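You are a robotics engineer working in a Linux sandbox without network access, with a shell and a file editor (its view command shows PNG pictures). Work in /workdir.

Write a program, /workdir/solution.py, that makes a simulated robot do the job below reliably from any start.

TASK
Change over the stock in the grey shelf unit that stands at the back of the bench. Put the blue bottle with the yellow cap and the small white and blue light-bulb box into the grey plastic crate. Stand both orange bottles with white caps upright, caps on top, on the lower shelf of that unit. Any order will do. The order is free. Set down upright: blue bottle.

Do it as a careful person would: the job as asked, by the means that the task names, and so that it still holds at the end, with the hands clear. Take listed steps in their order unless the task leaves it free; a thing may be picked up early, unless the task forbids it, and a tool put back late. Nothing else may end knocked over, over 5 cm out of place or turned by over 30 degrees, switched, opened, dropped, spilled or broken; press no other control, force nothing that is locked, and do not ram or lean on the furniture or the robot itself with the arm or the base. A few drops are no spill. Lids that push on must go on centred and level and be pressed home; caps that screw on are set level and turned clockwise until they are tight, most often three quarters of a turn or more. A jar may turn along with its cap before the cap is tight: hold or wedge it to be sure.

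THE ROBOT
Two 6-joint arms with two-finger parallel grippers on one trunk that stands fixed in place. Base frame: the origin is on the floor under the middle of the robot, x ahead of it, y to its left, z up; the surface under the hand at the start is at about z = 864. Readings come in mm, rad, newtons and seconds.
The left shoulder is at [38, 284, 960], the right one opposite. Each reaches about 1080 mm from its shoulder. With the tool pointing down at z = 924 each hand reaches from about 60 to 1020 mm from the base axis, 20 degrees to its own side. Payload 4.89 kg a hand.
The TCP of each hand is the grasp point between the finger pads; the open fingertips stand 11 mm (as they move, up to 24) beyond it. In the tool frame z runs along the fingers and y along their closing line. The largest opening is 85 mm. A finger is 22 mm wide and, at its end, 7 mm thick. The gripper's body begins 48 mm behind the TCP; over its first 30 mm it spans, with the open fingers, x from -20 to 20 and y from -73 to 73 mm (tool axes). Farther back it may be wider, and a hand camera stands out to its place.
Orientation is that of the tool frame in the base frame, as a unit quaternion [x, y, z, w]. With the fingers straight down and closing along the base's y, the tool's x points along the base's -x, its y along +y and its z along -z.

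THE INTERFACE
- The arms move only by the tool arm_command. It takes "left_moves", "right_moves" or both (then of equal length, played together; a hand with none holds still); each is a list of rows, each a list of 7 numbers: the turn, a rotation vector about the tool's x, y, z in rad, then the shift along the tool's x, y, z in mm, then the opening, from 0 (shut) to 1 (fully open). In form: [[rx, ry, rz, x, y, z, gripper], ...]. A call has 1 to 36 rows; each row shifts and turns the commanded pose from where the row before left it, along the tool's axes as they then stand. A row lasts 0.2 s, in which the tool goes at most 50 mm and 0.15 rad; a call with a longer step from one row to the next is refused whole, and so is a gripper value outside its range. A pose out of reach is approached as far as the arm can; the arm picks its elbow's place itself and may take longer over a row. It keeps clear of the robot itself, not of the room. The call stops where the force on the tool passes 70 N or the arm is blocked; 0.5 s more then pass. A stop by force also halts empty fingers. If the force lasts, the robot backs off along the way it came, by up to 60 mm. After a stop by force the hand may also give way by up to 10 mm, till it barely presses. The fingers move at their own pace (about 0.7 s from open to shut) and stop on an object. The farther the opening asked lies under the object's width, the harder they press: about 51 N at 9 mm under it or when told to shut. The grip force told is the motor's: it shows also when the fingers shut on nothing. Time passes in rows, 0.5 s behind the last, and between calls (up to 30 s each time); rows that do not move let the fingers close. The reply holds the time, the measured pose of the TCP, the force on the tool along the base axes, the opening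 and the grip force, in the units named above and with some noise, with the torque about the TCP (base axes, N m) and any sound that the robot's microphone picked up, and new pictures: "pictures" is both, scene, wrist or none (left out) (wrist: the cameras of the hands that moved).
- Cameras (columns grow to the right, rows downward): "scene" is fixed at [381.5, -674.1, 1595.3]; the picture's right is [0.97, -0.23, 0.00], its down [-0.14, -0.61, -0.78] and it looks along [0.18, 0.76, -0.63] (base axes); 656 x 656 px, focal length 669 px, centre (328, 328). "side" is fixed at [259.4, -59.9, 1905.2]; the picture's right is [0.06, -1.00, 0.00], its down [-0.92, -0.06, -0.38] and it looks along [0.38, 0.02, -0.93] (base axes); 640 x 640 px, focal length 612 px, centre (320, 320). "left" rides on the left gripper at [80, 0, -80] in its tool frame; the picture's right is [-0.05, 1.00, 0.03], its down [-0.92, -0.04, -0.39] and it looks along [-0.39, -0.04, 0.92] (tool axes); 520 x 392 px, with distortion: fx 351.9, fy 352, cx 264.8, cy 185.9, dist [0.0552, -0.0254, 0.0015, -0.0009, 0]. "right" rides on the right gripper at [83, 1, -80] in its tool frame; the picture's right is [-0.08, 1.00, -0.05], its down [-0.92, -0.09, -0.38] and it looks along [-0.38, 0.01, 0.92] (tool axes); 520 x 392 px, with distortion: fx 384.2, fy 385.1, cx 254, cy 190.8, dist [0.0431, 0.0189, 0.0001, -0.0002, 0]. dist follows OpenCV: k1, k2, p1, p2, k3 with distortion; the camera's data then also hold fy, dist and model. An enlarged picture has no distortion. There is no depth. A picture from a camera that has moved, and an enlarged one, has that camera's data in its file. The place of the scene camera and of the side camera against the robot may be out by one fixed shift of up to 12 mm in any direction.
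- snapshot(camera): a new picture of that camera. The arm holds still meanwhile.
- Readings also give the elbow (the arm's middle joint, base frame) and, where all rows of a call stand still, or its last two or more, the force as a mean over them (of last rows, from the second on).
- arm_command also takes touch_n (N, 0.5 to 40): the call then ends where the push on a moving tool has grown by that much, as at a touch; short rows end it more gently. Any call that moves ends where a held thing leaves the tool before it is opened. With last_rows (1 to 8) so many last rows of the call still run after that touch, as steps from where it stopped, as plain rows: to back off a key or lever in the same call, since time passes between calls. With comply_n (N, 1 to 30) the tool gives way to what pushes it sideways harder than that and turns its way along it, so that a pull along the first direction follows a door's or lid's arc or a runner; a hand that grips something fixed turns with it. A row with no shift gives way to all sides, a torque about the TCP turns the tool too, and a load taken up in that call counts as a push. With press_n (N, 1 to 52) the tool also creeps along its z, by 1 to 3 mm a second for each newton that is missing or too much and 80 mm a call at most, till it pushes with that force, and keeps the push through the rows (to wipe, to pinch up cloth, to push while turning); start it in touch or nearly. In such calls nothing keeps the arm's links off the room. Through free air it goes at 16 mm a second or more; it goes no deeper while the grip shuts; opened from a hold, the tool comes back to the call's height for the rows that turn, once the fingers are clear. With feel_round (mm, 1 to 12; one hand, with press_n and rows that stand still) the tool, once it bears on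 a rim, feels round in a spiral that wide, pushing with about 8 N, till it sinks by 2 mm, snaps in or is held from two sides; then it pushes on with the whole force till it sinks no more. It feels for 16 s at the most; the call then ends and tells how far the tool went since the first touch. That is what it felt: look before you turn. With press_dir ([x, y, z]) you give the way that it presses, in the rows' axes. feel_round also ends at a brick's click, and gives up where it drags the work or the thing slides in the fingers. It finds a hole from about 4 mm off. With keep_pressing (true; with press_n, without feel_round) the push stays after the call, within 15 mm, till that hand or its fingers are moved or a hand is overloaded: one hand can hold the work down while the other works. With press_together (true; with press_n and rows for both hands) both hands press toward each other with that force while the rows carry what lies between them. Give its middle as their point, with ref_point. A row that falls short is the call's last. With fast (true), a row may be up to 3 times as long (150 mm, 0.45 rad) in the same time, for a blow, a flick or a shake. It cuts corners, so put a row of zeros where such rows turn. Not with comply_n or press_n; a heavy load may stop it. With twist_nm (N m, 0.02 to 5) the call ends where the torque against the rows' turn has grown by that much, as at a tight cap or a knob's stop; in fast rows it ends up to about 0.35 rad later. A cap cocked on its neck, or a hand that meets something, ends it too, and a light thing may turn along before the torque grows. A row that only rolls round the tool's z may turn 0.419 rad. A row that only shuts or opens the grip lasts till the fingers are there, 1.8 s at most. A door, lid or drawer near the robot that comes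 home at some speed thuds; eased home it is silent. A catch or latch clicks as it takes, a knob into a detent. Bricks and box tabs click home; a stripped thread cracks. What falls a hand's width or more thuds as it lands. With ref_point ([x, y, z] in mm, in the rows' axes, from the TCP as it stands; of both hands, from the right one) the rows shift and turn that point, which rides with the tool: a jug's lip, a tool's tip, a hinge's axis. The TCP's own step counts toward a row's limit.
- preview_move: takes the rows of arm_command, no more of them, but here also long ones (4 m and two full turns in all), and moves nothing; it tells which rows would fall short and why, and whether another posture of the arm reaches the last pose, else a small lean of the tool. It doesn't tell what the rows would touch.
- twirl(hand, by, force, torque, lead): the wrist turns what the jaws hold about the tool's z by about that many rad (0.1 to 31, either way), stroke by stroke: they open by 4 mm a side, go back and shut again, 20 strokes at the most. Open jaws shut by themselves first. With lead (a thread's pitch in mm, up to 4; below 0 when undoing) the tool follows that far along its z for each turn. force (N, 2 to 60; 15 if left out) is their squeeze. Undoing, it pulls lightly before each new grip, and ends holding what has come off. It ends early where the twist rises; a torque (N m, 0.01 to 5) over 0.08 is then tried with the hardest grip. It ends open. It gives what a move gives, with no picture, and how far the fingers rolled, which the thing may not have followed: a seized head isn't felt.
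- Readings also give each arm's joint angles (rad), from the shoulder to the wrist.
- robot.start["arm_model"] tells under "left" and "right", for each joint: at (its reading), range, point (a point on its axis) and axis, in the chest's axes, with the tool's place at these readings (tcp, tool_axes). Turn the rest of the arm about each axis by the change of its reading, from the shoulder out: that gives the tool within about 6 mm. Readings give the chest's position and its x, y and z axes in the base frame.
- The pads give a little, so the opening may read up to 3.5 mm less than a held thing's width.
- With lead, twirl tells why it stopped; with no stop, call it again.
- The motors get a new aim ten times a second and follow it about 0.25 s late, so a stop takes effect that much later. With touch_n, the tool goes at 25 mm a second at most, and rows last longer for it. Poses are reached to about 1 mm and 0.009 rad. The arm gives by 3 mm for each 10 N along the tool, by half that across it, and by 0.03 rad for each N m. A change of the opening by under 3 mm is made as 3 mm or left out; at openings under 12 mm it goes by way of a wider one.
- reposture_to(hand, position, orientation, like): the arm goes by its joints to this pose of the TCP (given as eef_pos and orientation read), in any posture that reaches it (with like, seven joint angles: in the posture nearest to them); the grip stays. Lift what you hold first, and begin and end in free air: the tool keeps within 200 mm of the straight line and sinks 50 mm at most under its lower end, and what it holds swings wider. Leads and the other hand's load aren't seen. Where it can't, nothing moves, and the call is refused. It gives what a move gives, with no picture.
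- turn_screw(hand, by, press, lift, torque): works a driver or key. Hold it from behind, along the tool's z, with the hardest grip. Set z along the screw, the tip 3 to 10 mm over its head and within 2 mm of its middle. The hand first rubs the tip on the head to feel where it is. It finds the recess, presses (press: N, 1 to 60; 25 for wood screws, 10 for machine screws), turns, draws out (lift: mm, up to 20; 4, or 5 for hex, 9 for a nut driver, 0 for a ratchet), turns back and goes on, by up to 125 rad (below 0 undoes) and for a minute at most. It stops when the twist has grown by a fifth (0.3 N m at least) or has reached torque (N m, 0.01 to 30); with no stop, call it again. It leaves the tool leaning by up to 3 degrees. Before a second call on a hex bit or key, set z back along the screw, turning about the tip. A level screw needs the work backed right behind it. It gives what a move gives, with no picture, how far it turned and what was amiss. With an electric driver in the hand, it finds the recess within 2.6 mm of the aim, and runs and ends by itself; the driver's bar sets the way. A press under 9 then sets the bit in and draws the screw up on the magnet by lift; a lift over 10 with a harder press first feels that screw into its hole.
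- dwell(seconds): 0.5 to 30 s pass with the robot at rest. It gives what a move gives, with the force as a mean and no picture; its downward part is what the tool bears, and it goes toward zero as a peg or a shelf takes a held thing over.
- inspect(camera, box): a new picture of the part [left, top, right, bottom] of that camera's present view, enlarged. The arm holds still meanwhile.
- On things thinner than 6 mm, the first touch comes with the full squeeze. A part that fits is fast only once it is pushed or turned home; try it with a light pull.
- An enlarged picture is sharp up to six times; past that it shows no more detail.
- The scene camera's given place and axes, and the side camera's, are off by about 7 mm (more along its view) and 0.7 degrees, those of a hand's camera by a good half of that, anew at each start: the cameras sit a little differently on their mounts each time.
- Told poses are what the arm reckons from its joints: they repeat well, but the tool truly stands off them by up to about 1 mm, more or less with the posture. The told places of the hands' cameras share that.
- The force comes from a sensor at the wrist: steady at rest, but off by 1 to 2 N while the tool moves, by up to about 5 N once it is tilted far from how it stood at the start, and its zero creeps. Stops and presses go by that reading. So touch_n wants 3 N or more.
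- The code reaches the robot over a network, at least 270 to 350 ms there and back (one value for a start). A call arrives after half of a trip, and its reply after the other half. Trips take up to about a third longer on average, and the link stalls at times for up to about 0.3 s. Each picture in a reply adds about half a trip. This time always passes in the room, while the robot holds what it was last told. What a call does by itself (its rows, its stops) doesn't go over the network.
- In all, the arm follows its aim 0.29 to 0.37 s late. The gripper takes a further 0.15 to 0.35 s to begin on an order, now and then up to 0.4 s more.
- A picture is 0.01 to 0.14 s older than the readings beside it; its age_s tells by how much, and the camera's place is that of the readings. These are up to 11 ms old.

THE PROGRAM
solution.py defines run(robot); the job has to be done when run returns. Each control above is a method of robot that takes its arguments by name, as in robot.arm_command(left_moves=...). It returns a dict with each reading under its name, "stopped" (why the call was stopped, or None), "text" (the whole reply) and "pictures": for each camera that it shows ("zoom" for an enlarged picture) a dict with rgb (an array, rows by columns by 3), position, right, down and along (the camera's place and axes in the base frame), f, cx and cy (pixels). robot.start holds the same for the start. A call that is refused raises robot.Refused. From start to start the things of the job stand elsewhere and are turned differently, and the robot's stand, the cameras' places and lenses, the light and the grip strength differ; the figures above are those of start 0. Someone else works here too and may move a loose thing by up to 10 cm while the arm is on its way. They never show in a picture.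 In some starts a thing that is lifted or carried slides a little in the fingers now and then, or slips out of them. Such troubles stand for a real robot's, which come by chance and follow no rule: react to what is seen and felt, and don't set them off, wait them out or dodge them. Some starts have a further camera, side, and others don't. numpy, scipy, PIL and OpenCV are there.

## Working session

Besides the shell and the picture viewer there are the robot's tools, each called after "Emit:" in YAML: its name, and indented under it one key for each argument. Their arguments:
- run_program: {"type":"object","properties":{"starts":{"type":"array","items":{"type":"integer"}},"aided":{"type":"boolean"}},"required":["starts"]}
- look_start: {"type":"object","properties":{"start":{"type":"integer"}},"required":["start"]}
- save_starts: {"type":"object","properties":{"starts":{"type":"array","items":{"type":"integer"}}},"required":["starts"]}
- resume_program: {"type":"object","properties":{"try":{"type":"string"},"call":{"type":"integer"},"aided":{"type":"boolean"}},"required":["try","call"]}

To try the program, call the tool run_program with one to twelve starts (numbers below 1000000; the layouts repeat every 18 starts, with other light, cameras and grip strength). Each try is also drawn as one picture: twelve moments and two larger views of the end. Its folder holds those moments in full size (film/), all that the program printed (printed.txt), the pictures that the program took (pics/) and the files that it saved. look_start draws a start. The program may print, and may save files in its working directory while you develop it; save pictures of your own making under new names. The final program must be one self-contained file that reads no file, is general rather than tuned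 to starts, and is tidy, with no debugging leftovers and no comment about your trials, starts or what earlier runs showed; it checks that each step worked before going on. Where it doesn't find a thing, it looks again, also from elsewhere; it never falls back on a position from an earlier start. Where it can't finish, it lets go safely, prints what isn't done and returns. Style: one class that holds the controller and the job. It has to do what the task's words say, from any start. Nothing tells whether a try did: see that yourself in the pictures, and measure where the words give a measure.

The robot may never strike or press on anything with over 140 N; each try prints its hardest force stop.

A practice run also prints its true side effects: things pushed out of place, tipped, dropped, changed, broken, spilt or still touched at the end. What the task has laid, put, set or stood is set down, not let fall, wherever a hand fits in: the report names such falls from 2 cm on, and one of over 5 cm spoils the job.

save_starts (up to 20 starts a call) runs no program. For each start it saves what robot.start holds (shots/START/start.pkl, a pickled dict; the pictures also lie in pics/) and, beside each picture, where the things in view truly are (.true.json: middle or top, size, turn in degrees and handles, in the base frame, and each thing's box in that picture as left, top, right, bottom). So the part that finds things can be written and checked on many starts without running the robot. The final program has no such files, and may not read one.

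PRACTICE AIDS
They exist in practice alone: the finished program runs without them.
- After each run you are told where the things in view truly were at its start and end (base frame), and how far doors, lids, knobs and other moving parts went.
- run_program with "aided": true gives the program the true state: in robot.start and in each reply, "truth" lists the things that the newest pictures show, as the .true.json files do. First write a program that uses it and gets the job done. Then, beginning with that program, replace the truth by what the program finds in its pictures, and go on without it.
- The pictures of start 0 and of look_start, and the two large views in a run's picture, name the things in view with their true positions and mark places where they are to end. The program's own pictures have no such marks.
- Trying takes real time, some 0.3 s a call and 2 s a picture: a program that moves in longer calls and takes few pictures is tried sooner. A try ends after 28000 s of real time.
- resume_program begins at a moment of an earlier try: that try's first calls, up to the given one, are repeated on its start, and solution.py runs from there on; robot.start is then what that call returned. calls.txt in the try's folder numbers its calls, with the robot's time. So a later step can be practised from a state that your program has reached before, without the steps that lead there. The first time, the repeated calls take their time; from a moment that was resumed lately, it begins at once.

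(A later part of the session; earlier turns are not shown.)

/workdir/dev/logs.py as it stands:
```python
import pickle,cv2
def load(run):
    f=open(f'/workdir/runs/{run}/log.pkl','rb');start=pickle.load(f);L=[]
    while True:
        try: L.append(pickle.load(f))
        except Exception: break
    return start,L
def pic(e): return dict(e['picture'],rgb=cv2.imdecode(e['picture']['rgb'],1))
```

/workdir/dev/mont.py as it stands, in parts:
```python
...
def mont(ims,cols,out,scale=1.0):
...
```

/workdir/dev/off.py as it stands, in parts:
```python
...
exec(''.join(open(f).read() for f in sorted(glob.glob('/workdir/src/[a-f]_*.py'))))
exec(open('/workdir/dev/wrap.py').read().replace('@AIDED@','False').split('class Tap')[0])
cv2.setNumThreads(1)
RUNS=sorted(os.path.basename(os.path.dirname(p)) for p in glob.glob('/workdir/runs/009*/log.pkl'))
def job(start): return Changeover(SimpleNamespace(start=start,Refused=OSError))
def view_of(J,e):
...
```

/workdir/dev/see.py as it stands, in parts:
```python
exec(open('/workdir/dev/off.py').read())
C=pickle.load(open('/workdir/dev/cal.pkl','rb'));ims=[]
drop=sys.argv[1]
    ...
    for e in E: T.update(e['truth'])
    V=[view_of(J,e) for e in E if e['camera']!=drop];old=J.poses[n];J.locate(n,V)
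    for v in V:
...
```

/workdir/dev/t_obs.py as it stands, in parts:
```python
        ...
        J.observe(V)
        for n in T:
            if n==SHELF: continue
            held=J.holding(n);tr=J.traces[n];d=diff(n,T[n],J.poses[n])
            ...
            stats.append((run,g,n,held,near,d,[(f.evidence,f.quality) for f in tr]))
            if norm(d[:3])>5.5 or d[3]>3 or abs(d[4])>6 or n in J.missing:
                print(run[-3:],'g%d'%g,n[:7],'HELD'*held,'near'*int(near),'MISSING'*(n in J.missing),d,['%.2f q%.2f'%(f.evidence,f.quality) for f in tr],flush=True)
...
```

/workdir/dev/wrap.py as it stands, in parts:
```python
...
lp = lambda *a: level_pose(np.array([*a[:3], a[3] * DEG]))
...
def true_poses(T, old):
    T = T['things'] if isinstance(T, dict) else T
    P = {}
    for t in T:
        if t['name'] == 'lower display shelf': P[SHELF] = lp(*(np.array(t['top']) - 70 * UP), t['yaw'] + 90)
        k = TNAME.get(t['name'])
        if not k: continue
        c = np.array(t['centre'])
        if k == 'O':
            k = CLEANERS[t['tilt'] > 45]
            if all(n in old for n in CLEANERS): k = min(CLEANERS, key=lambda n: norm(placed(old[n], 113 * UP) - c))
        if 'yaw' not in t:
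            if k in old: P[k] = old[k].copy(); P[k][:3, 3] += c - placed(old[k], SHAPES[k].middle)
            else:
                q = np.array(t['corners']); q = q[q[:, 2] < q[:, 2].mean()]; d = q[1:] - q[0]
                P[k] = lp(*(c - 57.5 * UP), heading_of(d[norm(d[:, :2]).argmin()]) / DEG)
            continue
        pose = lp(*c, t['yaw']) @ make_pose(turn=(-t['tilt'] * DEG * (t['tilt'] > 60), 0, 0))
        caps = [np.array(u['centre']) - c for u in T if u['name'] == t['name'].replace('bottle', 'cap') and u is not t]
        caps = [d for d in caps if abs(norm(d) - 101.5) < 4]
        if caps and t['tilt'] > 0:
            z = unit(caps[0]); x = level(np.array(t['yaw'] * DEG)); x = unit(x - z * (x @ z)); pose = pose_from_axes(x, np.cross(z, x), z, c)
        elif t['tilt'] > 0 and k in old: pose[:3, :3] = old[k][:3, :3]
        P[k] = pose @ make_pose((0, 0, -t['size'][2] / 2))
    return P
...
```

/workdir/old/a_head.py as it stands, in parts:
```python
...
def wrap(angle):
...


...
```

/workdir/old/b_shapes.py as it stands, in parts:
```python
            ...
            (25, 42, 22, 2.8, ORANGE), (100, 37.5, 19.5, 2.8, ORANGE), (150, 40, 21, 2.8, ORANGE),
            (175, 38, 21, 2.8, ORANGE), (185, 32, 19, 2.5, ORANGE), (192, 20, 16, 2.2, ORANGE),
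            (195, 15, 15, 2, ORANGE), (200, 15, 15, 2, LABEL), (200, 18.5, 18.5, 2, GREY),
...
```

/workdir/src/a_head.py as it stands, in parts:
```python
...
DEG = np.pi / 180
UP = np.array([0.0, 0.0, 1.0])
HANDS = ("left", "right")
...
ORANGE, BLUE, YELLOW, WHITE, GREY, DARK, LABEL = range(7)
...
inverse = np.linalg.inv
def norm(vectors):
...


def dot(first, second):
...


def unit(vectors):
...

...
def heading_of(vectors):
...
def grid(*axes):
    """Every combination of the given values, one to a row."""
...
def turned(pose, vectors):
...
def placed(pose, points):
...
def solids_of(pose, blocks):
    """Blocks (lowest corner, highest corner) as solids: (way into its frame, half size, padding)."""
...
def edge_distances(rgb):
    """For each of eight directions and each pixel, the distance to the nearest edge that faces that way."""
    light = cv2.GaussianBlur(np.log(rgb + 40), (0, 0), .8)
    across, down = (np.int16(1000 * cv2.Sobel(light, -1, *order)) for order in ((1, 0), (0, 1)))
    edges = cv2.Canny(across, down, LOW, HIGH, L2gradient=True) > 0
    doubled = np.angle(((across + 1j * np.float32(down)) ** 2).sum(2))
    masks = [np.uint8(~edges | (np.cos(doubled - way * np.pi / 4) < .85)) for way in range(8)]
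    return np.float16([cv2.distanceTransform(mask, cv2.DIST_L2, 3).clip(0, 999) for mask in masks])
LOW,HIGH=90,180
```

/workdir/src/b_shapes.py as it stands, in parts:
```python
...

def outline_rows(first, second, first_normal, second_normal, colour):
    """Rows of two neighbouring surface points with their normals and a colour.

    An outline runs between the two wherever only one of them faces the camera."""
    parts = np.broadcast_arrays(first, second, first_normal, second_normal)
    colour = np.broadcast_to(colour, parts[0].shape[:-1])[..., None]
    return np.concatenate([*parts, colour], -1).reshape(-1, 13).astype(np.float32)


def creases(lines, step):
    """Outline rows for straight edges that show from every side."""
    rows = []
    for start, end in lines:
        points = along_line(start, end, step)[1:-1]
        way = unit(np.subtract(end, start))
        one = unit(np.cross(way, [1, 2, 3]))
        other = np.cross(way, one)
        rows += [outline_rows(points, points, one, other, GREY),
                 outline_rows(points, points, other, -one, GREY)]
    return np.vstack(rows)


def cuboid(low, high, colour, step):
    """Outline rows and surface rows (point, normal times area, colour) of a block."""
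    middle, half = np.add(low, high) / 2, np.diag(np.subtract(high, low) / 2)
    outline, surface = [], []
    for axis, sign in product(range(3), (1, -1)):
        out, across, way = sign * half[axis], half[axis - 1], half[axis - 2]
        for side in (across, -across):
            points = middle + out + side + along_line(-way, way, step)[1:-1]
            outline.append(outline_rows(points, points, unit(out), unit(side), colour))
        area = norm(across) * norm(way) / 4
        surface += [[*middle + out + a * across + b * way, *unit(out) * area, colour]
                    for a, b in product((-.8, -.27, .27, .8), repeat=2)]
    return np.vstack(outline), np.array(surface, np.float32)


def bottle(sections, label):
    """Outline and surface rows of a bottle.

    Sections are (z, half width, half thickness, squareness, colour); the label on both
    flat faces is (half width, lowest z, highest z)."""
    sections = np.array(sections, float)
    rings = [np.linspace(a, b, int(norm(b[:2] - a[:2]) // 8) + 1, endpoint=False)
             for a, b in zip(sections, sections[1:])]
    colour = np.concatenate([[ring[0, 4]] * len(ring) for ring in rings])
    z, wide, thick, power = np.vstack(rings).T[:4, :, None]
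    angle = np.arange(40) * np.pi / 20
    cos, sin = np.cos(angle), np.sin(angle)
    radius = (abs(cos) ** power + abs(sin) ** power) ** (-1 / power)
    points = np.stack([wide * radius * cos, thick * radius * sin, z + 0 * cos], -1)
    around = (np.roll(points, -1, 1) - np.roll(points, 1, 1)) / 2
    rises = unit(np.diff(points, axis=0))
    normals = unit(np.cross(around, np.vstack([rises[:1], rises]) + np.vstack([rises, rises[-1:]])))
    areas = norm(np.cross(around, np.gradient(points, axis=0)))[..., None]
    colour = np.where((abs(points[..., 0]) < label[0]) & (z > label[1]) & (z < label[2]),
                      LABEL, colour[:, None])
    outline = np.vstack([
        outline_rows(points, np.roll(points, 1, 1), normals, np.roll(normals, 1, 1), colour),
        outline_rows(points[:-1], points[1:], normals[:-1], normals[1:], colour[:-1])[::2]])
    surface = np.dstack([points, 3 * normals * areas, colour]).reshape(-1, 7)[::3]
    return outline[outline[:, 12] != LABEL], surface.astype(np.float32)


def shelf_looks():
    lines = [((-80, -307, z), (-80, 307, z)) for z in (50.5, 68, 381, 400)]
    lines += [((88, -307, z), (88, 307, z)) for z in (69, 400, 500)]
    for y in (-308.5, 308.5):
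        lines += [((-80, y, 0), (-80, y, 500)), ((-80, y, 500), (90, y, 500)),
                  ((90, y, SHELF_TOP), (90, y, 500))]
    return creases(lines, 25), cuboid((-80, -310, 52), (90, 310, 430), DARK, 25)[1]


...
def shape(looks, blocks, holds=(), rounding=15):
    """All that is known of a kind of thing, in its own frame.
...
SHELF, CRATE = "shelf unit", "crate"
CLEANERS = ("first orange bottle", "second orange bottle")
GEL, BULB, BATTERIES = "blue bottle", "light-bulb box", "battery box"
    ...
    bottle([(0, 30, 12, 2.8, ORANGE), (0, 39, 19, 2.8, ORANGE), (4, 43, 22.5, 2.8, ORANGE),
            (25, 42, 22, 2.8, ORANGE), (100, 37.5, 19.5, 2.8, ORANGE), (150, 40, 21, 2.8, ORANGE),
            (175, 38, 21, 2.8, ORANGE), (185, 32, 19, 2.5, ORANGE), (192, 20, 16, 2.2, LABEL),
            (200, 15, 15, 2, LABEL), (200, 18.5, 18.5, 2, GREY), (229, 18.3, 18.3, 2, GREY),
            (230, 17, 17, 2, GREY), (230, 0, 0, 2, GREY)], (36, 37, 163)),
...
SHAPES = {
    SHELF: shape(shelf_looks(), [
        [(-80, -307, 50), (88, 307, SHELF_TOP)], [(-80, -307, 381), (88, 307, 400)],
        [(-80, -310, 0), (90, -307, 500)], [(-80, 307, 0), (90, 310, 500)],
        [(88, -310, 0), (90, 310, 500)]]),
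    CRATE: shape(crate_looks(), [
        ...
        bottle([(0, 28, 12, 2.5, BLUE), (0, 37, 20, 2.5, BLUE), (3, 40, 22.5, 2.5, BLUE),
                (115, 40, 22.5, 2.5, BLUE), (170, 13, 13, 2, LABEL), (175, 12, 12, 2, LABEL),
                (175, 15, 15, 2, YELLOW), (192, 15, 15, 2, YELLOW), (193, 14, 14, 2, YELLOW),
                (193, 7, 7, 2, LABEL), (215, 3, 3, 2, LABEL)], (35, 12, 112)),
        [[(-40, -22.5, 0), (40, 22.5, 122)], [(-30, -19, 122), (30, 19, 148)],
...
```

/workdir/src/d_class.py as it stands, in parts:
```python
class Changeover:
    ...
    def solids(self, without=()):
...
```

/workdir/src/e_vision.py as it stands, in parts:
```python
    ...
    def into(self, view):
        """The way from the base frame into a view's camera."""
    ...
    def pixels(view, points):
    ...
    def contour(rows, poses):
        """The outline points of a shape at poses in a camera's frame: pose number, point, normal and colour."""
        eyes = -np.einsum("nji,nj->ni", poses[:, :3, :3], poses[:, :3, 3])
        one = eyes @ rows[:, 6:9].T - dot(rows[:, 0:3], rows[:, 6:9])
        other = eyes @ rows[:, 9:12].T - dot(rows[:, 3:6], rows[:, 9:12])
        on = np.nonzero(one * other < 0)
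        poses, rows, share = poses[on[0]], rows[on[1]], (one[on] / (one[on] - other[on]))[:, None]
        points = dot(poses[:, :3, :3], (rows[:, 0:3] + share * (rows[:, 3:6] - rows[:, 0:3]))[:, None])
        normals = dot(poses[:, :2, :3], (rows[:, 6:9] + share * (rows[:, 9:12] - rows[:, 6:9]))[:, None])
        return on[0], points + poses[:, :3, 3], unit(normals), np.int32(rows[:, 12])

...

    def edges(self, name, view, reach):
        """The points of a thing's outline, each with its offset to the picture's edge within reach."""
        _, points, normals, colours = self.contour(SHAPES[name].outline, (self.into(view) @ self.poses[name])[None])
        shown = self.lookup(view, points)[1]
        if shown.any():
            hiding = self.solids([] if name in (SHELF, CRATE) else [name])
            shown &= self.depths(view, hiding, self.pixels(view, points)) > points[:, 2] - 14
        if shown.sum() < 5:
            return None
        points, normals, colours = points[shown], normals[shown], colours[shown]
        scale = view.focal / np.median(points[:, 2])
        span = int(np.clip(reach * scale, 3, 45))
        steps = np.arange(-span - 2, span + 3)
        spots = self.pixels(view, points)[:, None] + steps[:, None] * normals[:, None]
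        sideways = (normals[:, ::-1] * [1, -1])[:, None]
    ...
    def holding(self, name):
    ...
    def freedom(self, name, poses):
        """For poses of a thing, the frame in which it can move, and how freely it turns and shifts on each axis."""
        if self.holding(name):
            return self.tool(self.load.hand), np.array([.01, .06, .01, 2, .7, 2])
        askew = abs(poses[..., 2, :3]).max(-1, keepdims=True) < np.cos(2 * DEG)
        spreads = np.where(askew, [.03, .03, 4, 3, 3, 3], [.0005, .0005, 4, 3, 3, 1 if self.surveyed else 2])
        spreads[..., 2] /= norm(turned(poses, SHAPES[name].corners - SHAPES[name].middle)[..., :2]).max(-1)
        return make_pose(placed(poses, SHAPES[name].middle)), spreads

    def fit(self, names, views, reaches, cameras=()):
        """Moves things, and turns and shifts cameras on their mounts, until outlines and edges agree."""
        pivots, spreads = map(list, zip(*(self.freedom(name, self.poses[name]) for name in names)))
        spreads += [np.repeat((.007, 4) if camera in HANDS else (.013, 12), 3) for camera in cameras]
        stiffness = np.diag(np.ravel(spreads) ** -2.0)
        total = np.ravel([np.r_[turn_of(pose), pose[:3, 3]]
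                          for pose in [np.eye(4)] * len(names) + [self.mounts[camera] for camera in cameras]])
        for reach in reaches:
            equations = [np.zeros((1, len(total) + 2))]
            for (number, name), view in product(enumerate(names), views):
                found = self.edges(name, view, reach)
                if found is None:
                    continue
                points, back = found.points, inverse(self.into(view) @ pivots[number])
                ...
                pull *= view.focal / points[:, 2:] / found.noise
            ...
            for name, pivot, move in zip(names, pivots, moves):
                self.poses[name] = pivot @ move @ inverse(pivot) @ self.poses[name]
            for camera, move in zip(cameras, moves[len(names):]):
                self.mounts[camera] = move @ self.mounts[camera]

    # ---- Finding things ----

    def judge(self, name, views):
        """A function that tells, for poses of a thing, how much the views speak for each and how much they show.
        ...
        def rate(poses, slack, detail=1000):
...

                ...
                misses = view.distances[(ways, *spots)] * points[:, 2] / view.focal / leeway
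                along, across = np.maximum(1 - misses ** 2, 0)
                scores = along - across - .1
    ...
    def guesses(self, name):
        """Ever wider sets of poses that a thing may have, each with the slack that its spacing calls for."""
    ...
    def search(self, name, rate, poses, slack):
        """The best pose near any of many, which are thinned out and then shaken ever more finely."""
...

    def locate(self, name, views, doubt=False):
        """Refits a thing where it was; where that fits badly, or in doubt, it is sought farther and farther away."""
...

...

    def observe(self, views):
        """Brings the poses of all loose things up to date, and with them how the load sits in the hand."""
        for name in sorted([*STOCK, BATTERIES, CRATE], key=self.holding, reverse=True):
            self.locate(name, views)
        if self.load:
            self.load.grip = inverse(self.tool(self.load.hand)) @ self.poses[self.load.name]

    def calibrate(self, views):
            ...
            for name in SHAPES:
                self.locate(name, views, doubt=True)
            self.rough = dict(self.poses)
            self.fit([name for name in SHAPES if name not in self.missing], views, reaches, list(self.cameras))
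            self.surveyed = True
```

View /workdir/pics/see.png

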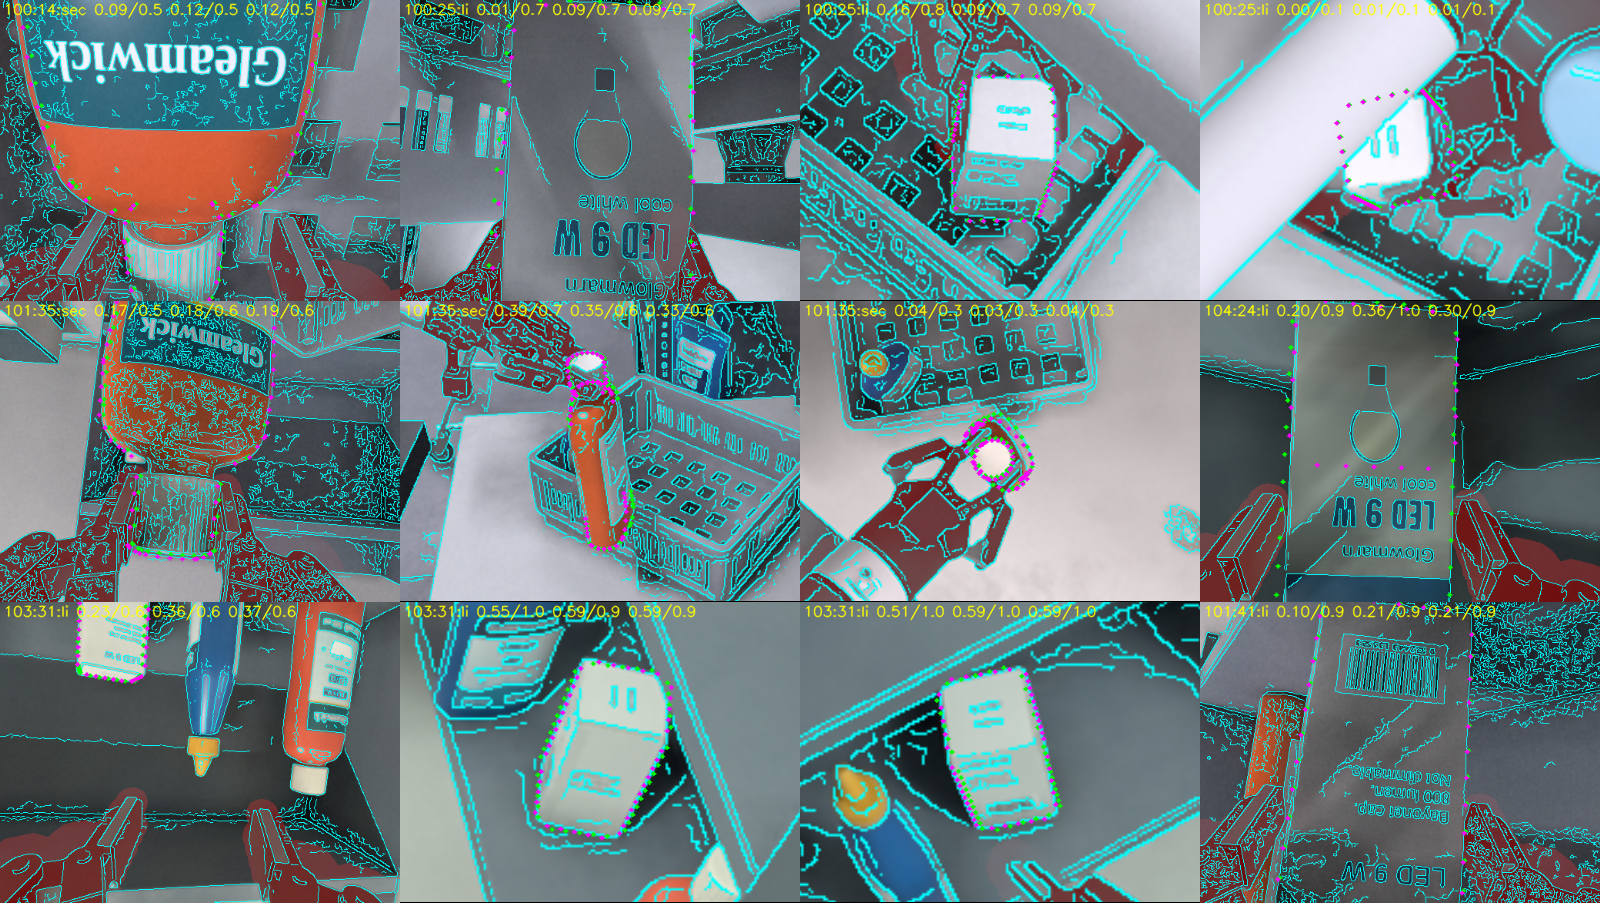

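```bash
cd /workdir && python3 - <<'EOF'
p='/workdir/src/a_head.py';s=open(p).read()
s=s.replace('''    edges = cv2.Canny(across, down, LOW, HIGH, L2gradient=True) > 0
''','''    faintest = max(3.3 * float(np.percentile(np.hypot(across, down).max(2), 35)), 80)
    edges = cv2.Canny(across, down, faintest, 2 * faintest, L2gradient=True) > 0
''').replace('LOW,HIGH=90,180\n','\n')
open(p,'w').write(s)
p='/workdir/src/e_vision.py';s=open(p).read()
s=s.replace('np.maximum(1 - misses ** 2, 0)','np.clip(1.15 - misses, 0, 1)').replace('1 if self.surveyed else 2]','.3 if self.surveyed else 2]').replace('[.01, .06, .01, 2, .7, 2]','[.03, .06, .02, 2, .7, 2]')
a=s.index('    def locate(');b=s.index('    def observe(')
s=s[:a]+'''    def locate(self, name, views, trust=.3):
        """Refits a thing where it was. Unless it fits well there, it is sought farther and farther away.

        The greater the trust in the old place, the clearer another one has to be."""
        rate, before = self.judge(name, views), self.poses.get(name)
        fair = .12 if name == SHELF else .22
        if name not in self.missing and rate(before[None], 3)[1, 0] < .25:
            return

        def finding(pose):
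            pose = self.fit({name: pose}, views, (12, 8, 5, 3) if self.surveyed else ())[name]
            evidence, shown = rate(pose[None], 3)[:, 0]
            self.trace.append(SimpleNamespace(pose=pose, evidence=evidence, quality=evidence / (shown + .05)))
            return self.trace[-1]

        self.trace = []
        best = None if name in self.missing else finding(before)
        if not best or best.quality < 2.5 * fair - 2 * trust / 3:
            to_beat = (max(best.evidence, 0) if best else .1) * (1 + trust) + trust / 2
            for poses, slack in self.guesses(name):
                other = finding(self.search(name, rate, poses, slack))
                if other.quality > fair and other.evidence > to_beat:
                    best = other
                if best and best.quality > fair / 2:
                    break
        if best and best.quality > fair / 3:
            self.poses[name] = best.pose
            self.missing.discard(name)
        elif not self.holding(name):
            self.missing.add(name)

'''+s[b:]
s=s.replace('            self.locate(name, views)\n','            self.locate(name, views, .1 if self.holding(name) and name != BULB else .3)\n')
s=s.replace('self.locate(name, views, doubt=True)','self.locate(name, views, trust=.02)')
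s=s.replace('''            self.fit([name for name in SHAPES if name not in self.missing], views, reaches, list(self.cameras))
''','''            found = {name: pose for name, pose in self.poses.items() if name not in self.missing}
            self.poses.update(self.fit(found, views, reaches, list(self.cameras)))
''')
s=s.replace('''    def fit(self, names, views, reaches, cameras=()):
        """Moves things, and turns and shifts cameras on their mounts, until outlines and edges agree."""
        pivots, spreads = map(list, zip(*(self.freedom(name, self.poses[name]) for name in names)))
''','''    def fit(self, poses, views, reaches, cameras=()):
        """The poses of things, moved until outlines and edges agree; some cameras may move on their mounts too."""
        names = list(poses)
        pivots, spreads = map(list, zip(*map(self.freedom, names, poses.values())))
''').replace('found = self.edges(name, view, reach)','found = self.edges(name, poses[name], view, reach)')
s=s.replace('''                self.poses[name] = pivot @ move @ inverse(pivot) @ self.poses[name]
''','''                poses[name] = pivot @ move @ inverse(pivot) @ poses[name]
''').replace('''                self.mounts[camera] = move @ self.mounts[camera]
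''','''                self.mounts[camera] = move @ self.mounts[camera]
        return poses
''')
s=s.replace('def edges(self, name, view, reach)','def edges(self, name, pose, view, reach)').replace('(self.into(view) @ self.poses[name])[None])','self.into(view) @ pose[None])')
s=s.replace('''            hiding = self.solids([] if name in (SHELF, CRATE) else [name])
''','''            hiding = self.solids([name]) + solids_of(pose, SHAPES[name].blocks if name in (SHELF, CRATE) else [])
''')
open(p,'w').write(s)
p='/workdir/dev/wrap.py';s=open(p).read()
s=s.replace('''            if k in old: P[k] = old[k].copy(); P[k][:3, 3] += c - placed(old[k], SHAPES[k].middle)
            else:
                q = np.array(t['corners']); q = q[q[:, 2] < q[:, 2].mean()]; d = q[1:] - q[0]
                P[k] = lp(*(c - 57.5 * UP), heading_of(d[norm(d[:, :2]).argmin()]) / DEG)
''','''            if k == BULB and 'corners' in t:
                q = np.array(t['corners']); d = (np.roll(q, 1, 0) - q)[:, :2]
                P[k] = lp(*(c - 57.5 * UP), np.angle((norm(d) * np.exp(4j * heading_of(d))).sum()) / 4 / DEG)
            elif k in old: P[k] = old[k].copy(); P[k][:3, 3] += c - placed(old[k], SHAPES[k].middle)
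''')
open(p,'w').write(s)
p='/workdir/dev/t_obs.py';s=open(p).read()
s=s.replace("        for n in T:\n","        for e in E: T.update(true_poses(e['raw'],e['poses']))\n        for n in T:\n").replace("abs(d[4])>6 or","abs(d[4])>(15 if held else 6) or")
open(p,'w').write(s)
EOF
python3 dev/t_obs.py none > /tmp/a.txt & python3 dev/t_obs.py side > /tmp/b.txt; wait; wc -l /tmp/a.txt /tmp/b.txt; head -40 /tmp/a.txt; head -50 /tmp/b.txt
```

```text
0 /tmp/a.txt
0 /tmp/b.txt
0 totalTraceback (most recent call last):
  File "/workdir/dev/t_obs.py", line 23, in <module>
    J.observe(V)
    ~~~~~~~~~^^^
  File "<string>", line 939, in observe
TypeError: X.locate() takes 3 positional arguments but 4 were given
Traceback (most recent call last):
  File "/workdir/dev/t_obs.py", line 23, in <module>
    J.observe(V)
    ~~~~~~~~~^^^
  File "<string>", line 939, in observe
TypeError: X.locate() takes 3 positional arguments but 4 were given
```

```bash
cd /workdir && sed -i 's/\*\*k/*k/g' dev/t_obs.py; python3 dev/t_obs.py none > /tmp/a.txt & python3 dev/t_obs.py side > /tmp/b.txt; wait; wc -l /tmp/a.txt /tmp/b.txt; head -40 /tmp/a.txt; head -50 /tmp/b.txt
```

```text
  56 /tmp/a.txt
  97 /tmp/b.txt
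 153 total
102 g44 first o    [ 1.3 -1.4  1.7  0.6 -6.2] ['0.58 q0.46']
103 g18 first o    [-1.6 -0.4  2.3  0.9 -7.5] ['0.99 q0.50']
103 g19 first o    [-1.7 -0.3  2.3  0.9 -6.1] ['0.62 q0.46']
104 g25 light-b HELD near  [  2.6   0.8 -15.3   0.    0. ] ['0.18 q0.19', '0.40 q0.47']
104 g26 light-b HELD near  [  0.9  -0.3 -15.8   0.    0. ] ['0.17 q0.16', '0.22 q0.18']
104 g27 light-b HELD near  [  1.6  -1.1 -15.1   0.    0. ] ['0.12 q0.12', '0.22 q0.19']
104 g28 light-b    [497.2 278.7  58.2   0.   36.9] ['-49.71 q-45.08', '0.24 q0.18', '0.20 q0.74']
104 g29 light-b    [497.2 278.7  58.2   0.   36.9] []
104 g30 light-b    [497.2 278.7  58.2   0.   36.9] []
104 g31 light-b    [497.2 278.7  58.2   0.   36.9] []
104 g32 light-b    [497.2 278.7  58.2   0.   36.9] []
104 g33 light-b    [497.2 278.7  58.2   0.   36.9] []
104 g34 light-b    [497.2 278.7  58.2   0.   36.9] []
104 g35 light-b    [497.2 278.7  58.2   0.   36.9] []
104 g36 light-b    [498.6 273.9  58.2   0.   32.5] ['0.16 q0.45']
104 g37 light-b    [498.6 273.9  58.2   0.   32.5] []
104 g38 light-b    [498.6 273.9  58.2   0.   32.5] []
104 g39 light-b    [498.6 273.9  58.2   0.   32.5] []
104 g40 light-b    [498.6 273.9  58.2   0.   32.5] []
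104 g41 light-b    [498.6 273.9  58.2   0.   32.5] []
104 g42 light-b    [498.6 273.9  58.2   0.   32.5] []
104 g43 light-b    [498.6 273.9  58.2   0.   32.5] []
104 g44 light-b    [498.6 273.9  58.2   0.   32.5] []
104 g45 light-b    [498.6 273.9  58.2   0.   32.5] []
106 g28 light-b    [ -21.7 -106.1  -27.5   89.9   31. ] ['0.16 q0.19', '0.44 q0.32']
106 g29 light-b    [ -22.5 -105.5  -27.5   89.9   32.6] ['0.30 q0.26', '0.34 q0.17']
106 g30 light-b    [ -22.5 -105.5  -27.5   89.9   32.6] []
106 g31 light-b    [ -22.6 -105.6  -27.5   89.9   33.3] ['0.24 q0.40']
106 g32 light-b    [ -22.5 -105.4  -27.6   89.9   32.8] ['0.27 q0.24', '0.36 q0.35']
106 g33 light-b    [ -21.7 -106.3  -27.6   89.9   32.5] ['0.15 q0.12', '0.23 q0.11']
106 g34 light-b    [ -22.  -105.7  -27.6   89.9   31.9] ['0.31 q0.40']
106 g35 light-b    [ -21.7 -105.8  -27.6   89.9   31.7] ['0.47 q0.34', '0.54 q0.26']
106 g36 light-b    [ -21.7 -105.8  -27.6   89.9   31.7] []
106 g37 light-b    [ -21.7 -105.8  -27.6   89.9   31.7] []
106 g38 light-b    [ -21.7 -105.8  -27.6   89.9   31.7] []
106 g39 light-b    [ -21.7 -105.8  -27.6   89.9   31.7] []
106 g40 light-b    [ -22.5 -104.9  -27.7   89.9   32.6] ['0.43 q0.33', '0.43 q0.33']
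106 g41 light-b    [ -21.7 -105.7  -27.7   89.9   31.9] ['0.43 q0.32', '0.64 q0.48']
106 g42 light-b    [ -21.7 -105.6  -27.7   89.9   31.6] ['0.38 q0.33', '0.40 q0.34']
106 g43 light-b    [ -21.7 -105.6  -27.7   89.9   31.8] ['0.43 q0.32', '0.55 q0.27']
100 g36 first o    [ 0.5 -1.5  0.4  0.   6.7] ['0.58 q0.43']
100 g37 first o    [-0.1 -1.   0.5  0.   6.4] ['0.38 q0.39']
100 g38 first o  near  [-0.1 -1.   0.5  0.   6.4] ['0.11 q0.31', '0.21 q0.24']
100 g42 second     [-1.1 -1.4  1.5  1.1 -8.7] ['0.77 q0.40']
100 g43 second     [-1.2 -0.7  1.5  1.1 -6.2] ['0.40 q0.41']
101 g34 first o    [-0.4  1.8  0.   1.2  6.4] ['0.18 q0.49']
101 g36 first o    [-0.3  2.1 -0.1  1.1  6.7] ['0.18 q0.50']
101 g44 first o    [-0.5  1.7  0.2  1.1  6. ] ['0.18 q0.49']
101 g49 first o    [-0.5  1.6  0.2  1.1  6.2] ['0.18 q0.50']
101 g50 first o    [-0.3  1.8  0.2  1.1  7.2] ['0.19 q0.51']
101 g51 first o    [-0.2  2.1  0.2  1.1  8. ] ['0.18 q0.48']
101 g52 first o    [-0.1  2.3  0.2  1.1  8.9] ['0.19 q0.52']
101 g53 first o    [-0.   2.5  0.2  1.1  9.5] ['0.19 q0.52']
102 g15 second  HELD near  [13.6  5.5 -5.6 25.6 -0.8] ['0.10 q0.19', '0.25 q0.37']
102 g16 second  HELD near  [-2.6  0.5 -2.  13.2  3.8] ['0.10 q0.18', '0.19 q0.35']
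102 g17 second  HELD near  [-8.7 -4.4 -2.6  9.   2.7] ['0.25 q0.32', '0.28 q0.37']
102 g18 second     [-1.8 -2.2  0.4  4.   1.7] ['0.44 q0.40']
102 g20 second     [-3.1 -0.5  5.6  0.6  0.2] ['0.49 q0.47']
102 g21 second     [-3.  -0.4  5.7  0.6  0.1] ['0.49 q0.47']
102 g22 second     [-3.  -0.5  5.7  0.6 -0.1] ['0.50 q0.48']
102 g23 second     [-3.1 -0.3  5.7  0.6 -0. ] ['0.41 q0.45']
102 g24 second     [-3.1 -0.3  5.7  0.6 -0. ] []
102 g25 second     [-3.1 -0.5  5.7  0.6  0.1] ['0.49 q0.47']
102 g26 second     [-3.1 -0.6  5.8  0.6 -0. ] ['0.50 q0.48']
102 g27 second     [-3.2 -0.6  5.8  0.6 -0.2] ['0.50 q0.48']
102 g28 second     [-3.2 -0.6  5.8  0.6 -0.2] ['0.50 q0.48']
102 g29 second     [-3.3 -0.7  5.8  0.6 -0.3] ['0.50 q0.47']
102 g30 second     [-3.3 -0.7  5.9  0.6 -0.3] ['0.50 q0.48']
102 g31 second     [-3.3 -0.7  5.9  0.6 -0.3] ['0.50 q0.48']
102 g32 second     [-3.3 -0.7  5.9  0.6 -0.3] []
102 g33 second     [-3.3 -0.7  5.9  0.6 -0.3] ['0.50 q0.48']
102 g34 second     [-3.3 -0.7  6.   0.6 -0.3] ['0.50 q0.48']
102 g35 second     [1.3 1.6 5.6 0.6 0.9] ['0.75 q0.41']
102 g37 second     [-2.   0.   5.2  0.6 -0.1] ['0.50 q0.47']
102 g38 second     [-2.4 -0.1  5.2  0.6 -0.2] ['0.50 q0.47']
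102 g39 second     [-2.4 -0.2  5.3  0.6 -0.3] ['0.50 q0.47']
102 g39 battery    [ 5.5 -1.7 -0.6  0.  -0.4] ['0.43 q0.78']
102 g40 second     [-2.4 -0.2  5.3  0.6 -0.3] []
102 g40 battery    [ 5.7 -1.6 -0.6  0.  -0.4] ['0.26 q0.65']
102 g41 second     [-2.3 -0.2  5.3  0.6 -0.4] ['0.50 q0.48']
102 g42 second     [-2.4 -0.3  5.3  0.6 -0.5] ['0.51 q0.48']
102 g43 second     [-2.6 -0.2  5.4  0.6 -0.6] ['0.51 q0.49']
102 g44 second     [-2.5 -0.3  5.4  0.6 -0.7] ['0.51 q0.48']
102 g45 second     [-2.6 -0.4  5.4  0.6 -0.8] ['0.50 q0.48']
103 g14 battery    [-1.2 -5.5 -2.2  0.  -3.1] ['0.67 q0.77']
103 g18 first o    [-1.6 -0.3  1.8  0.9 -7.3] ['0.78 q0.53']
104 g15 second  HELD near  [-0.2  3.9  3.6  3.3  2.7] ['0.25 q0.27', '0.29 q0.29']
106 g11 second     [-5.3  3.   0.5  0.4  0.4] ['0.08 q0.25', '0.08 q0.32']
106 g32 light-b    [ 1.  -1.7 -1.7  0.8  9.7] ['0.15 q0.30', '0.15 q0.17']
106 g33 light-b    [ 1.  -1.7 -1.7  0.8  9.7] []
```

```bash
cd /workdir && sed -i 's/J.locate(n,V)/J.locate(n,V,.1 if J.holding(n) and n!=BULB else .3)/; s/for e in E: T.update(e\[.truth.\])/for e in E: T.update(true_poses(e["raw"],e["poses"]))/' dev/see.py && python3 dev/see.py side 102:15:sec 102:16:sec 102:17:sec && cp pics/see.png /tmp/1.png && python3 dev/see.py none 104:25:li 106:28:li 106:35:li && python3 -c "
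import cv2,numpy as np
cv2.imwrite('/workdir/pics/see.png',np.vstack([cv2.imread('/tmp/1.png'),cv2.imread('/workdir/pics/see.png')]))"; tail -47 /tmp/b.txt | awk '{k=$1 $3; if(!(k in s)||/HELD/){print}; s[k]=1}'
```

```text
106 g34 light-b    [ 1.  -1.7 -1.7  0.8  9.7] []
109 g15 crate    [ 6.4 -6.7 -0.3  0.   0.4] ['0.32 q0.62']
110 g15 blue bo    [-0.4 -0.4  0.8  0.   6.7] ['0.51 q0.50']
110 g15 crate    [ 5.1 -9.3  0.4  0.   0.3] ['0.16 q0.52']
110 g38 blue bo HELD near  [3.6 0.7 2.9 4.  2.1] ['0.29 q0.35', '0.39 q0.45']
110 g39 blue bo HELD near  [ 3.9 -1.9  4.8  5.7  3.3] ['0.38 q0.43', '0.41 q0.48']
110 g40 blue bo HELD near  [ 3.9 -2.5  5.   5.2  2.7] ['0.35 q0.41', '0.40 q0.49']
113 g15 second  HELD near  [ 2.4 -0.7  4.4  3.1  0. ] ['0.11 q0.23', '0.16 q0.29']
113 g30 blue bo  near  [2.6 0.2 1.9 0.  6.4] ['0.42 q0.58']
113 g32 blue bo HELD near  [-21.5 -27.8  11.4  30.2  -7.7] ['0.30 q0.47', '0.40 q0.45']
113 g33 blue bo HELD near  [-20.5 -25.   21.   28.1  -8.4] ['0.27 q0.24', '0.32 q0.33']
116 g15 second  HELD near  [ 1.4  2.1 -5.5  7.1  1.7] ['0.21 q0.26', '0.33 q0.37']
116 g16 second  HELD near  [ 0.6 -0.5 -2.9  3.7  8.7] ['0.38 q0.33', '0.46 q0.40']
searches 223 of 2101 time 12.76621961593628
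```

View /workdir/pics/see.png

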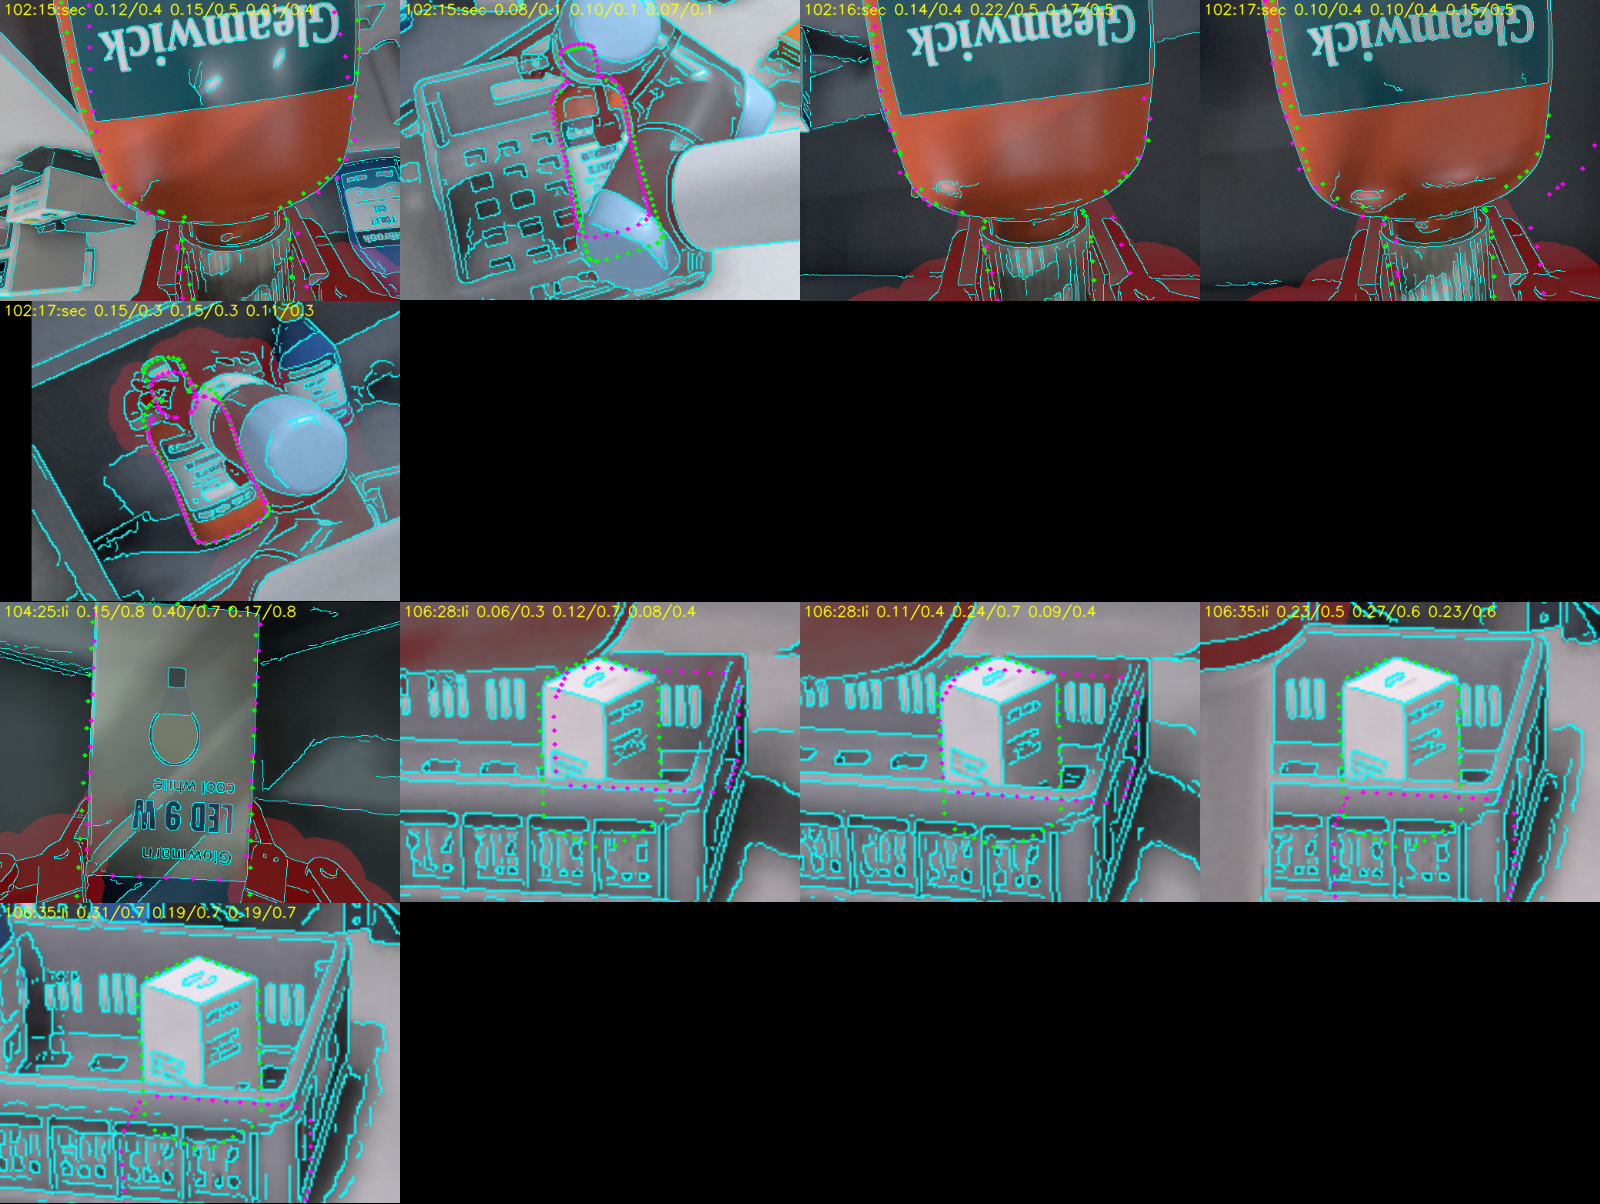

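```bash
cd /workdir && python3 - <<'EOF'
p='/workdir/src/b_shapes.py';s=open(p).read()
a=s.index('def outline_rows');b=s.index('def creases')
s=s[:a]+'''def outline_rows(first, second, first_normal, second_normal, colour, one_sided=False):
    """Rows of two neighbouring surface points with their normals, a colour and a flag.

    An outline runs between the two wherever only one of them faces the camera; on a
    one-sided row that has to be the first."""
    parts = np.broadcast_arrays(first, second, first_normal, second_normal)
    marks = [np.broadcast_to(mark, parts[0].shape[:-1])[..., None] for mark in (colour, one_sided)]
    return np.concatenate([*parts, *marks], -1).reshape(-1, 14).astype(np.float32)


'''+s[b:]
s=s.replace('''            outline.append(outline_rows(points, points, unit(out), unit(side), colour))
''','''            outline += [outline_rows(points, points, unit(out), unit(side), colour),
                        outline_rows(points[::2], points[::2], unit(out), -unit(side), GREY, one_sided=True)]
''')
a=s.index('    colour = np.where((abs');b=s.index('def shelf_looks')
s=s[:a]+'''    colour = colour[:, None]
    outline = [outline_rows(points, np.roll(points, 1, 1), normals, np.roll(normals, 1, 1), colour),
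               outline_rows(points[:-1], points[1:], normals[:-1], normals[1:], colour[:-1])[::2]]
    broad = abs(points[..., 0]) < label[0]
    for height, inward in zip(label[1:], (UP, -UP)):
        hem = broad & (z == height)
        outline.append(outline_rows(points[hem], points[hem], inward + 2 * normals[hem],
                                    inward - 2 * normals[hem], colour[0, 0], one_sided=True))
    colour = np.where(broad & (z > label[1]) & (z <= label[2]), LABEL, colour)
    return np.vstack(outline), np.float32(np.dstack([points, normals * areas, colour]).reshape(-1, 7)[::3])


'''+s[b:]
s=s.replace("(25, 42, 22, 2.8, ORANGE), (100, 37.5, 19.5, 2.8, ORANGE), (150, 40, 21, 2.8, ORANGE),","(37, 41.3, 21.6, 2.8, ORANGE), (100, 37.5, 19.5, 2.8, ORANGE), (150, 40, 21, 2.8, ORANGE), (163, 39, 21, 2.8, ORANGE),").replace('2.2, LABEL)','2.2, ORANGE)').replace('(200, 15, 15, 2, LABEL)','(200, 15, 15, 2, ORANGE)')
s=s.replace("(115, 40, 22.5, 2.5, BLUE), (170, 13, 13, 2, LABEL), (175, 12, 12, 2, LABEL)","(12, 40, 22.5, 2.5, BLUE), (112, 40, 22.5, 2.5, BLUE), (115, 40, 22.5, 2.5, BLUE), (170, 13, 13, 2, BLUE), (175, 12, 12, 2, BLUE)").replace('(193, 7, 7, 2, LABEL), (215, 3, 3, 2, LABEL)','(193, 7, 7, 2, YELLOW), (215, 3, 3, 2, YELLOW)')
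open(p,'w').write(s)
p='/workdir/src/e_vision.py';s=open(p).read()
s=s.replace('on = np.nonzero(one * other < 0)','on = np.nonzero((one * other < 0) & (one * rows[:, 13] >= 0))')
open(p,'w').write(s)
EOF
cat > dev/resid.py <<'EOF'
exec(open('/workdir/dev/off.py').read())
import collections
C=pickle.load(open('/workdir/dev/cal.pkl','rb'))
rows=collections.defaultdict(list);tex={GEL:[],CLEANERS[0]:[]}
for run in RUNS:
    st,L=load(run);J=job(st);J.mounts,P=C[run];J.surveyed=True
    for e in L:
        if e['camera'] not in HANDS: continue
        T=true_poses(e['raw'],e['poses']);v=None
        for n in (*CLEANERS,GEL):
            if n not in T or (e['load'] and e['load']['name']==n and n==CLEANERS[1]): continue
            if norm(placed(T[n],SHAPES[n].middle)-e['picture']['position'])>330: continue
            v=v or view_of(J,e);J.poses={**e['poses'],**T}
            key=GEL if n==GEL else CLEANERS[0]
            f=J.edges(n,T[n],v,5)
            if f is None: continue
            back=inverse(J.into(v)@T[n]);q=placed(back,f.points)
            pull=unit(turned(back,np.c_[f.normals,-dot(f.normals,f.points[:,:2])/f.points[:,2]]));mm=f.offsets*f.points[:,2]/v.focal
            for a,b,c,w in zip(q,pull,mm,f.weights):
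                if w<.3: continue
                kind='up' if b[2]>.75 else 'dn' if b[2]<-.75 else 'x' if abs(b[0])>2.4*abs(b[1]) else 'y' if abs(b[1])>2.4*abs(b[0]) else 'd'
                rows[key,int(a[2]//8*8 if a[2]>100 else a[2]//20*20),kind].append(c)
            eye=back[:3,3]
            if abs(unit(eye-placed(np.eye(4),SHAPES[n].middle))[1])>.8 and norm(eye-SHAPES[n].middle)>190 and len(tex[key])<4:
                g=grid(np.arange(235,-5,-.5),np.arange(-50,50,.5));y=np.sign(eye[1])*21*(1-np.minimum(abs(g[:,1]/40),1)**2.7)**(1/2.7)
                uv=np.float32(J.pixels(v,placed(J.into(v)@T[n],np.c_[g[:,1],y,g[:,0]]))).reshape(480,200,2);im=np.uint8(cv2.remap(v.rgb,uv,None,1)[...,::-1]).copy()
                for z in range(0,231,10): cv2.line(im,(95,470-2*z),(100+5*(z%50==0),470-2*z),(0,255,0))
                tex[key].append(im)
for n in (CLEANERS[0],GEL):
    print(n)
    for z in sorted({k[1] for k in rows if k[0]==n}): print('  ',z,'  '.join('%s %+.1f(%d)'%(k,np.median(rows[n,z,k]),len(rows[n,z,k])) for k in ('x','d','y','up','dn') if len(rows.get((n,z,k),[]))>8))
mont(sum(tex.values(),[]),8,'/workdir/pics/box.png')
EOF
python3 dev/resid.py
```

```text
first orange bottle
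   -20 
   0 x +1.3(34)  d -0.2(46)  y +0.5(37)  dn +0.0(55)
   20 x +1.8(15)  d +0.0(39)  y -0.4(35)  up -1.5(67)
   40 x +2.1(9)  d +0.8(18)  y -2.9(26)
   60 x +1.6(11)  d +1.3(28)  y -1.8(121)
   80 x +2.1(13)  d +1.3(18)  y -1.2(130)
   96 y -1.0(21)
   100 y -0.9(30)
   104 x +2.0(11)  y -1.2(60)
   112 x +1.7(24)  y -1.3(58)
   120 x +1.6(45)  d +1.3(13)  y -1.1(65)
   128 x +1.4(169)  d +1.3(48)  y -1.3(113)
   136 x +1.2(96)  d +1.3(34)  y -1.3(59)
   144 x +1.0(104)  d +1.2(41)  y -1.5(54)
   152 x +1.1(103)  d +1.3(49)  y -0.6(56)
   160 x +0.6(101)  d +0.9(69)  y +1.3(114)  dn +2.7(51)
   168 x +0.2(212)  d +0.3(139)  y +0.9(149)
   176 x +1.6(93)  d +1.5(105)  y +1.6(71)
   184 x +1.0(87)  d +1.3(193)  y +1.4(152)  up +1.3(211)
   192 x -0.8(252)  d +0.5(180)  y -0.1(162)
   200 x +0.1(354)  d +0.2(92)  y -0.0(162)
   208 x +0.4(113)  d +0.4(29)  y +0.4(51)
   216 x +0.6(130)  d +0.5(35)  y +0.5(60)
   224 x +0.3(182)  d +0.3(231)  y +0.4(121)  up +0.5(542)
blue bottle
   -20 
   0 x -0.3(67)  d +0.2(103)  y +0.7(70)  up +3.7(59)  dn -1.8(63)
   20 x -0.2(15)  d +0.7(30)  y +1.3(10)
   40 x -0.1(17)  d +0.7(30)  y +0.2(10)
   60 x +0.1(12)  d +0.9(16)  y +0.2(12)
   80 x +0.9(50)  d +1.0(41)  y +0.0(43)
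   104 x +0.5(53)  d +0.7(67)  y -0.4(36)  dn +0.5(28)
   112 x -0.5(82)  d -0.1(134)  y -0.1(114)  dn +0.7(64)
   120 x +0.0(46)  d +0.4(81)  y +0.6(66)
   128 x +0.1(87)  d +0.3(156)  y +0.6(116)
   136 x -0.0(43)  d +0.2(77)  y +0.3(59)
   144 x -0.0(43)  d +0.1(82)  y +0.2(59)
   152 x -0.1(43)  d -0.0(84)  y +0.0(64)
   160 x -0.4(45)  d -0.4(85)  y -0.3(65)
   168 x -0.8(135)  d -1.0(173)  y -0.9(179)
   176 x +0.2(38)  d +0.1(49)  y +0.3(59)
   184 x +0.2(44)  d -0.2(67)  y +0.2(55)
   192 x -0.3(80)  d -0.3(150)  y -0.7(116)  up -0.3(447)
   200 x -0.7(41)  d +0.2(64)  y +1.5(112)
```

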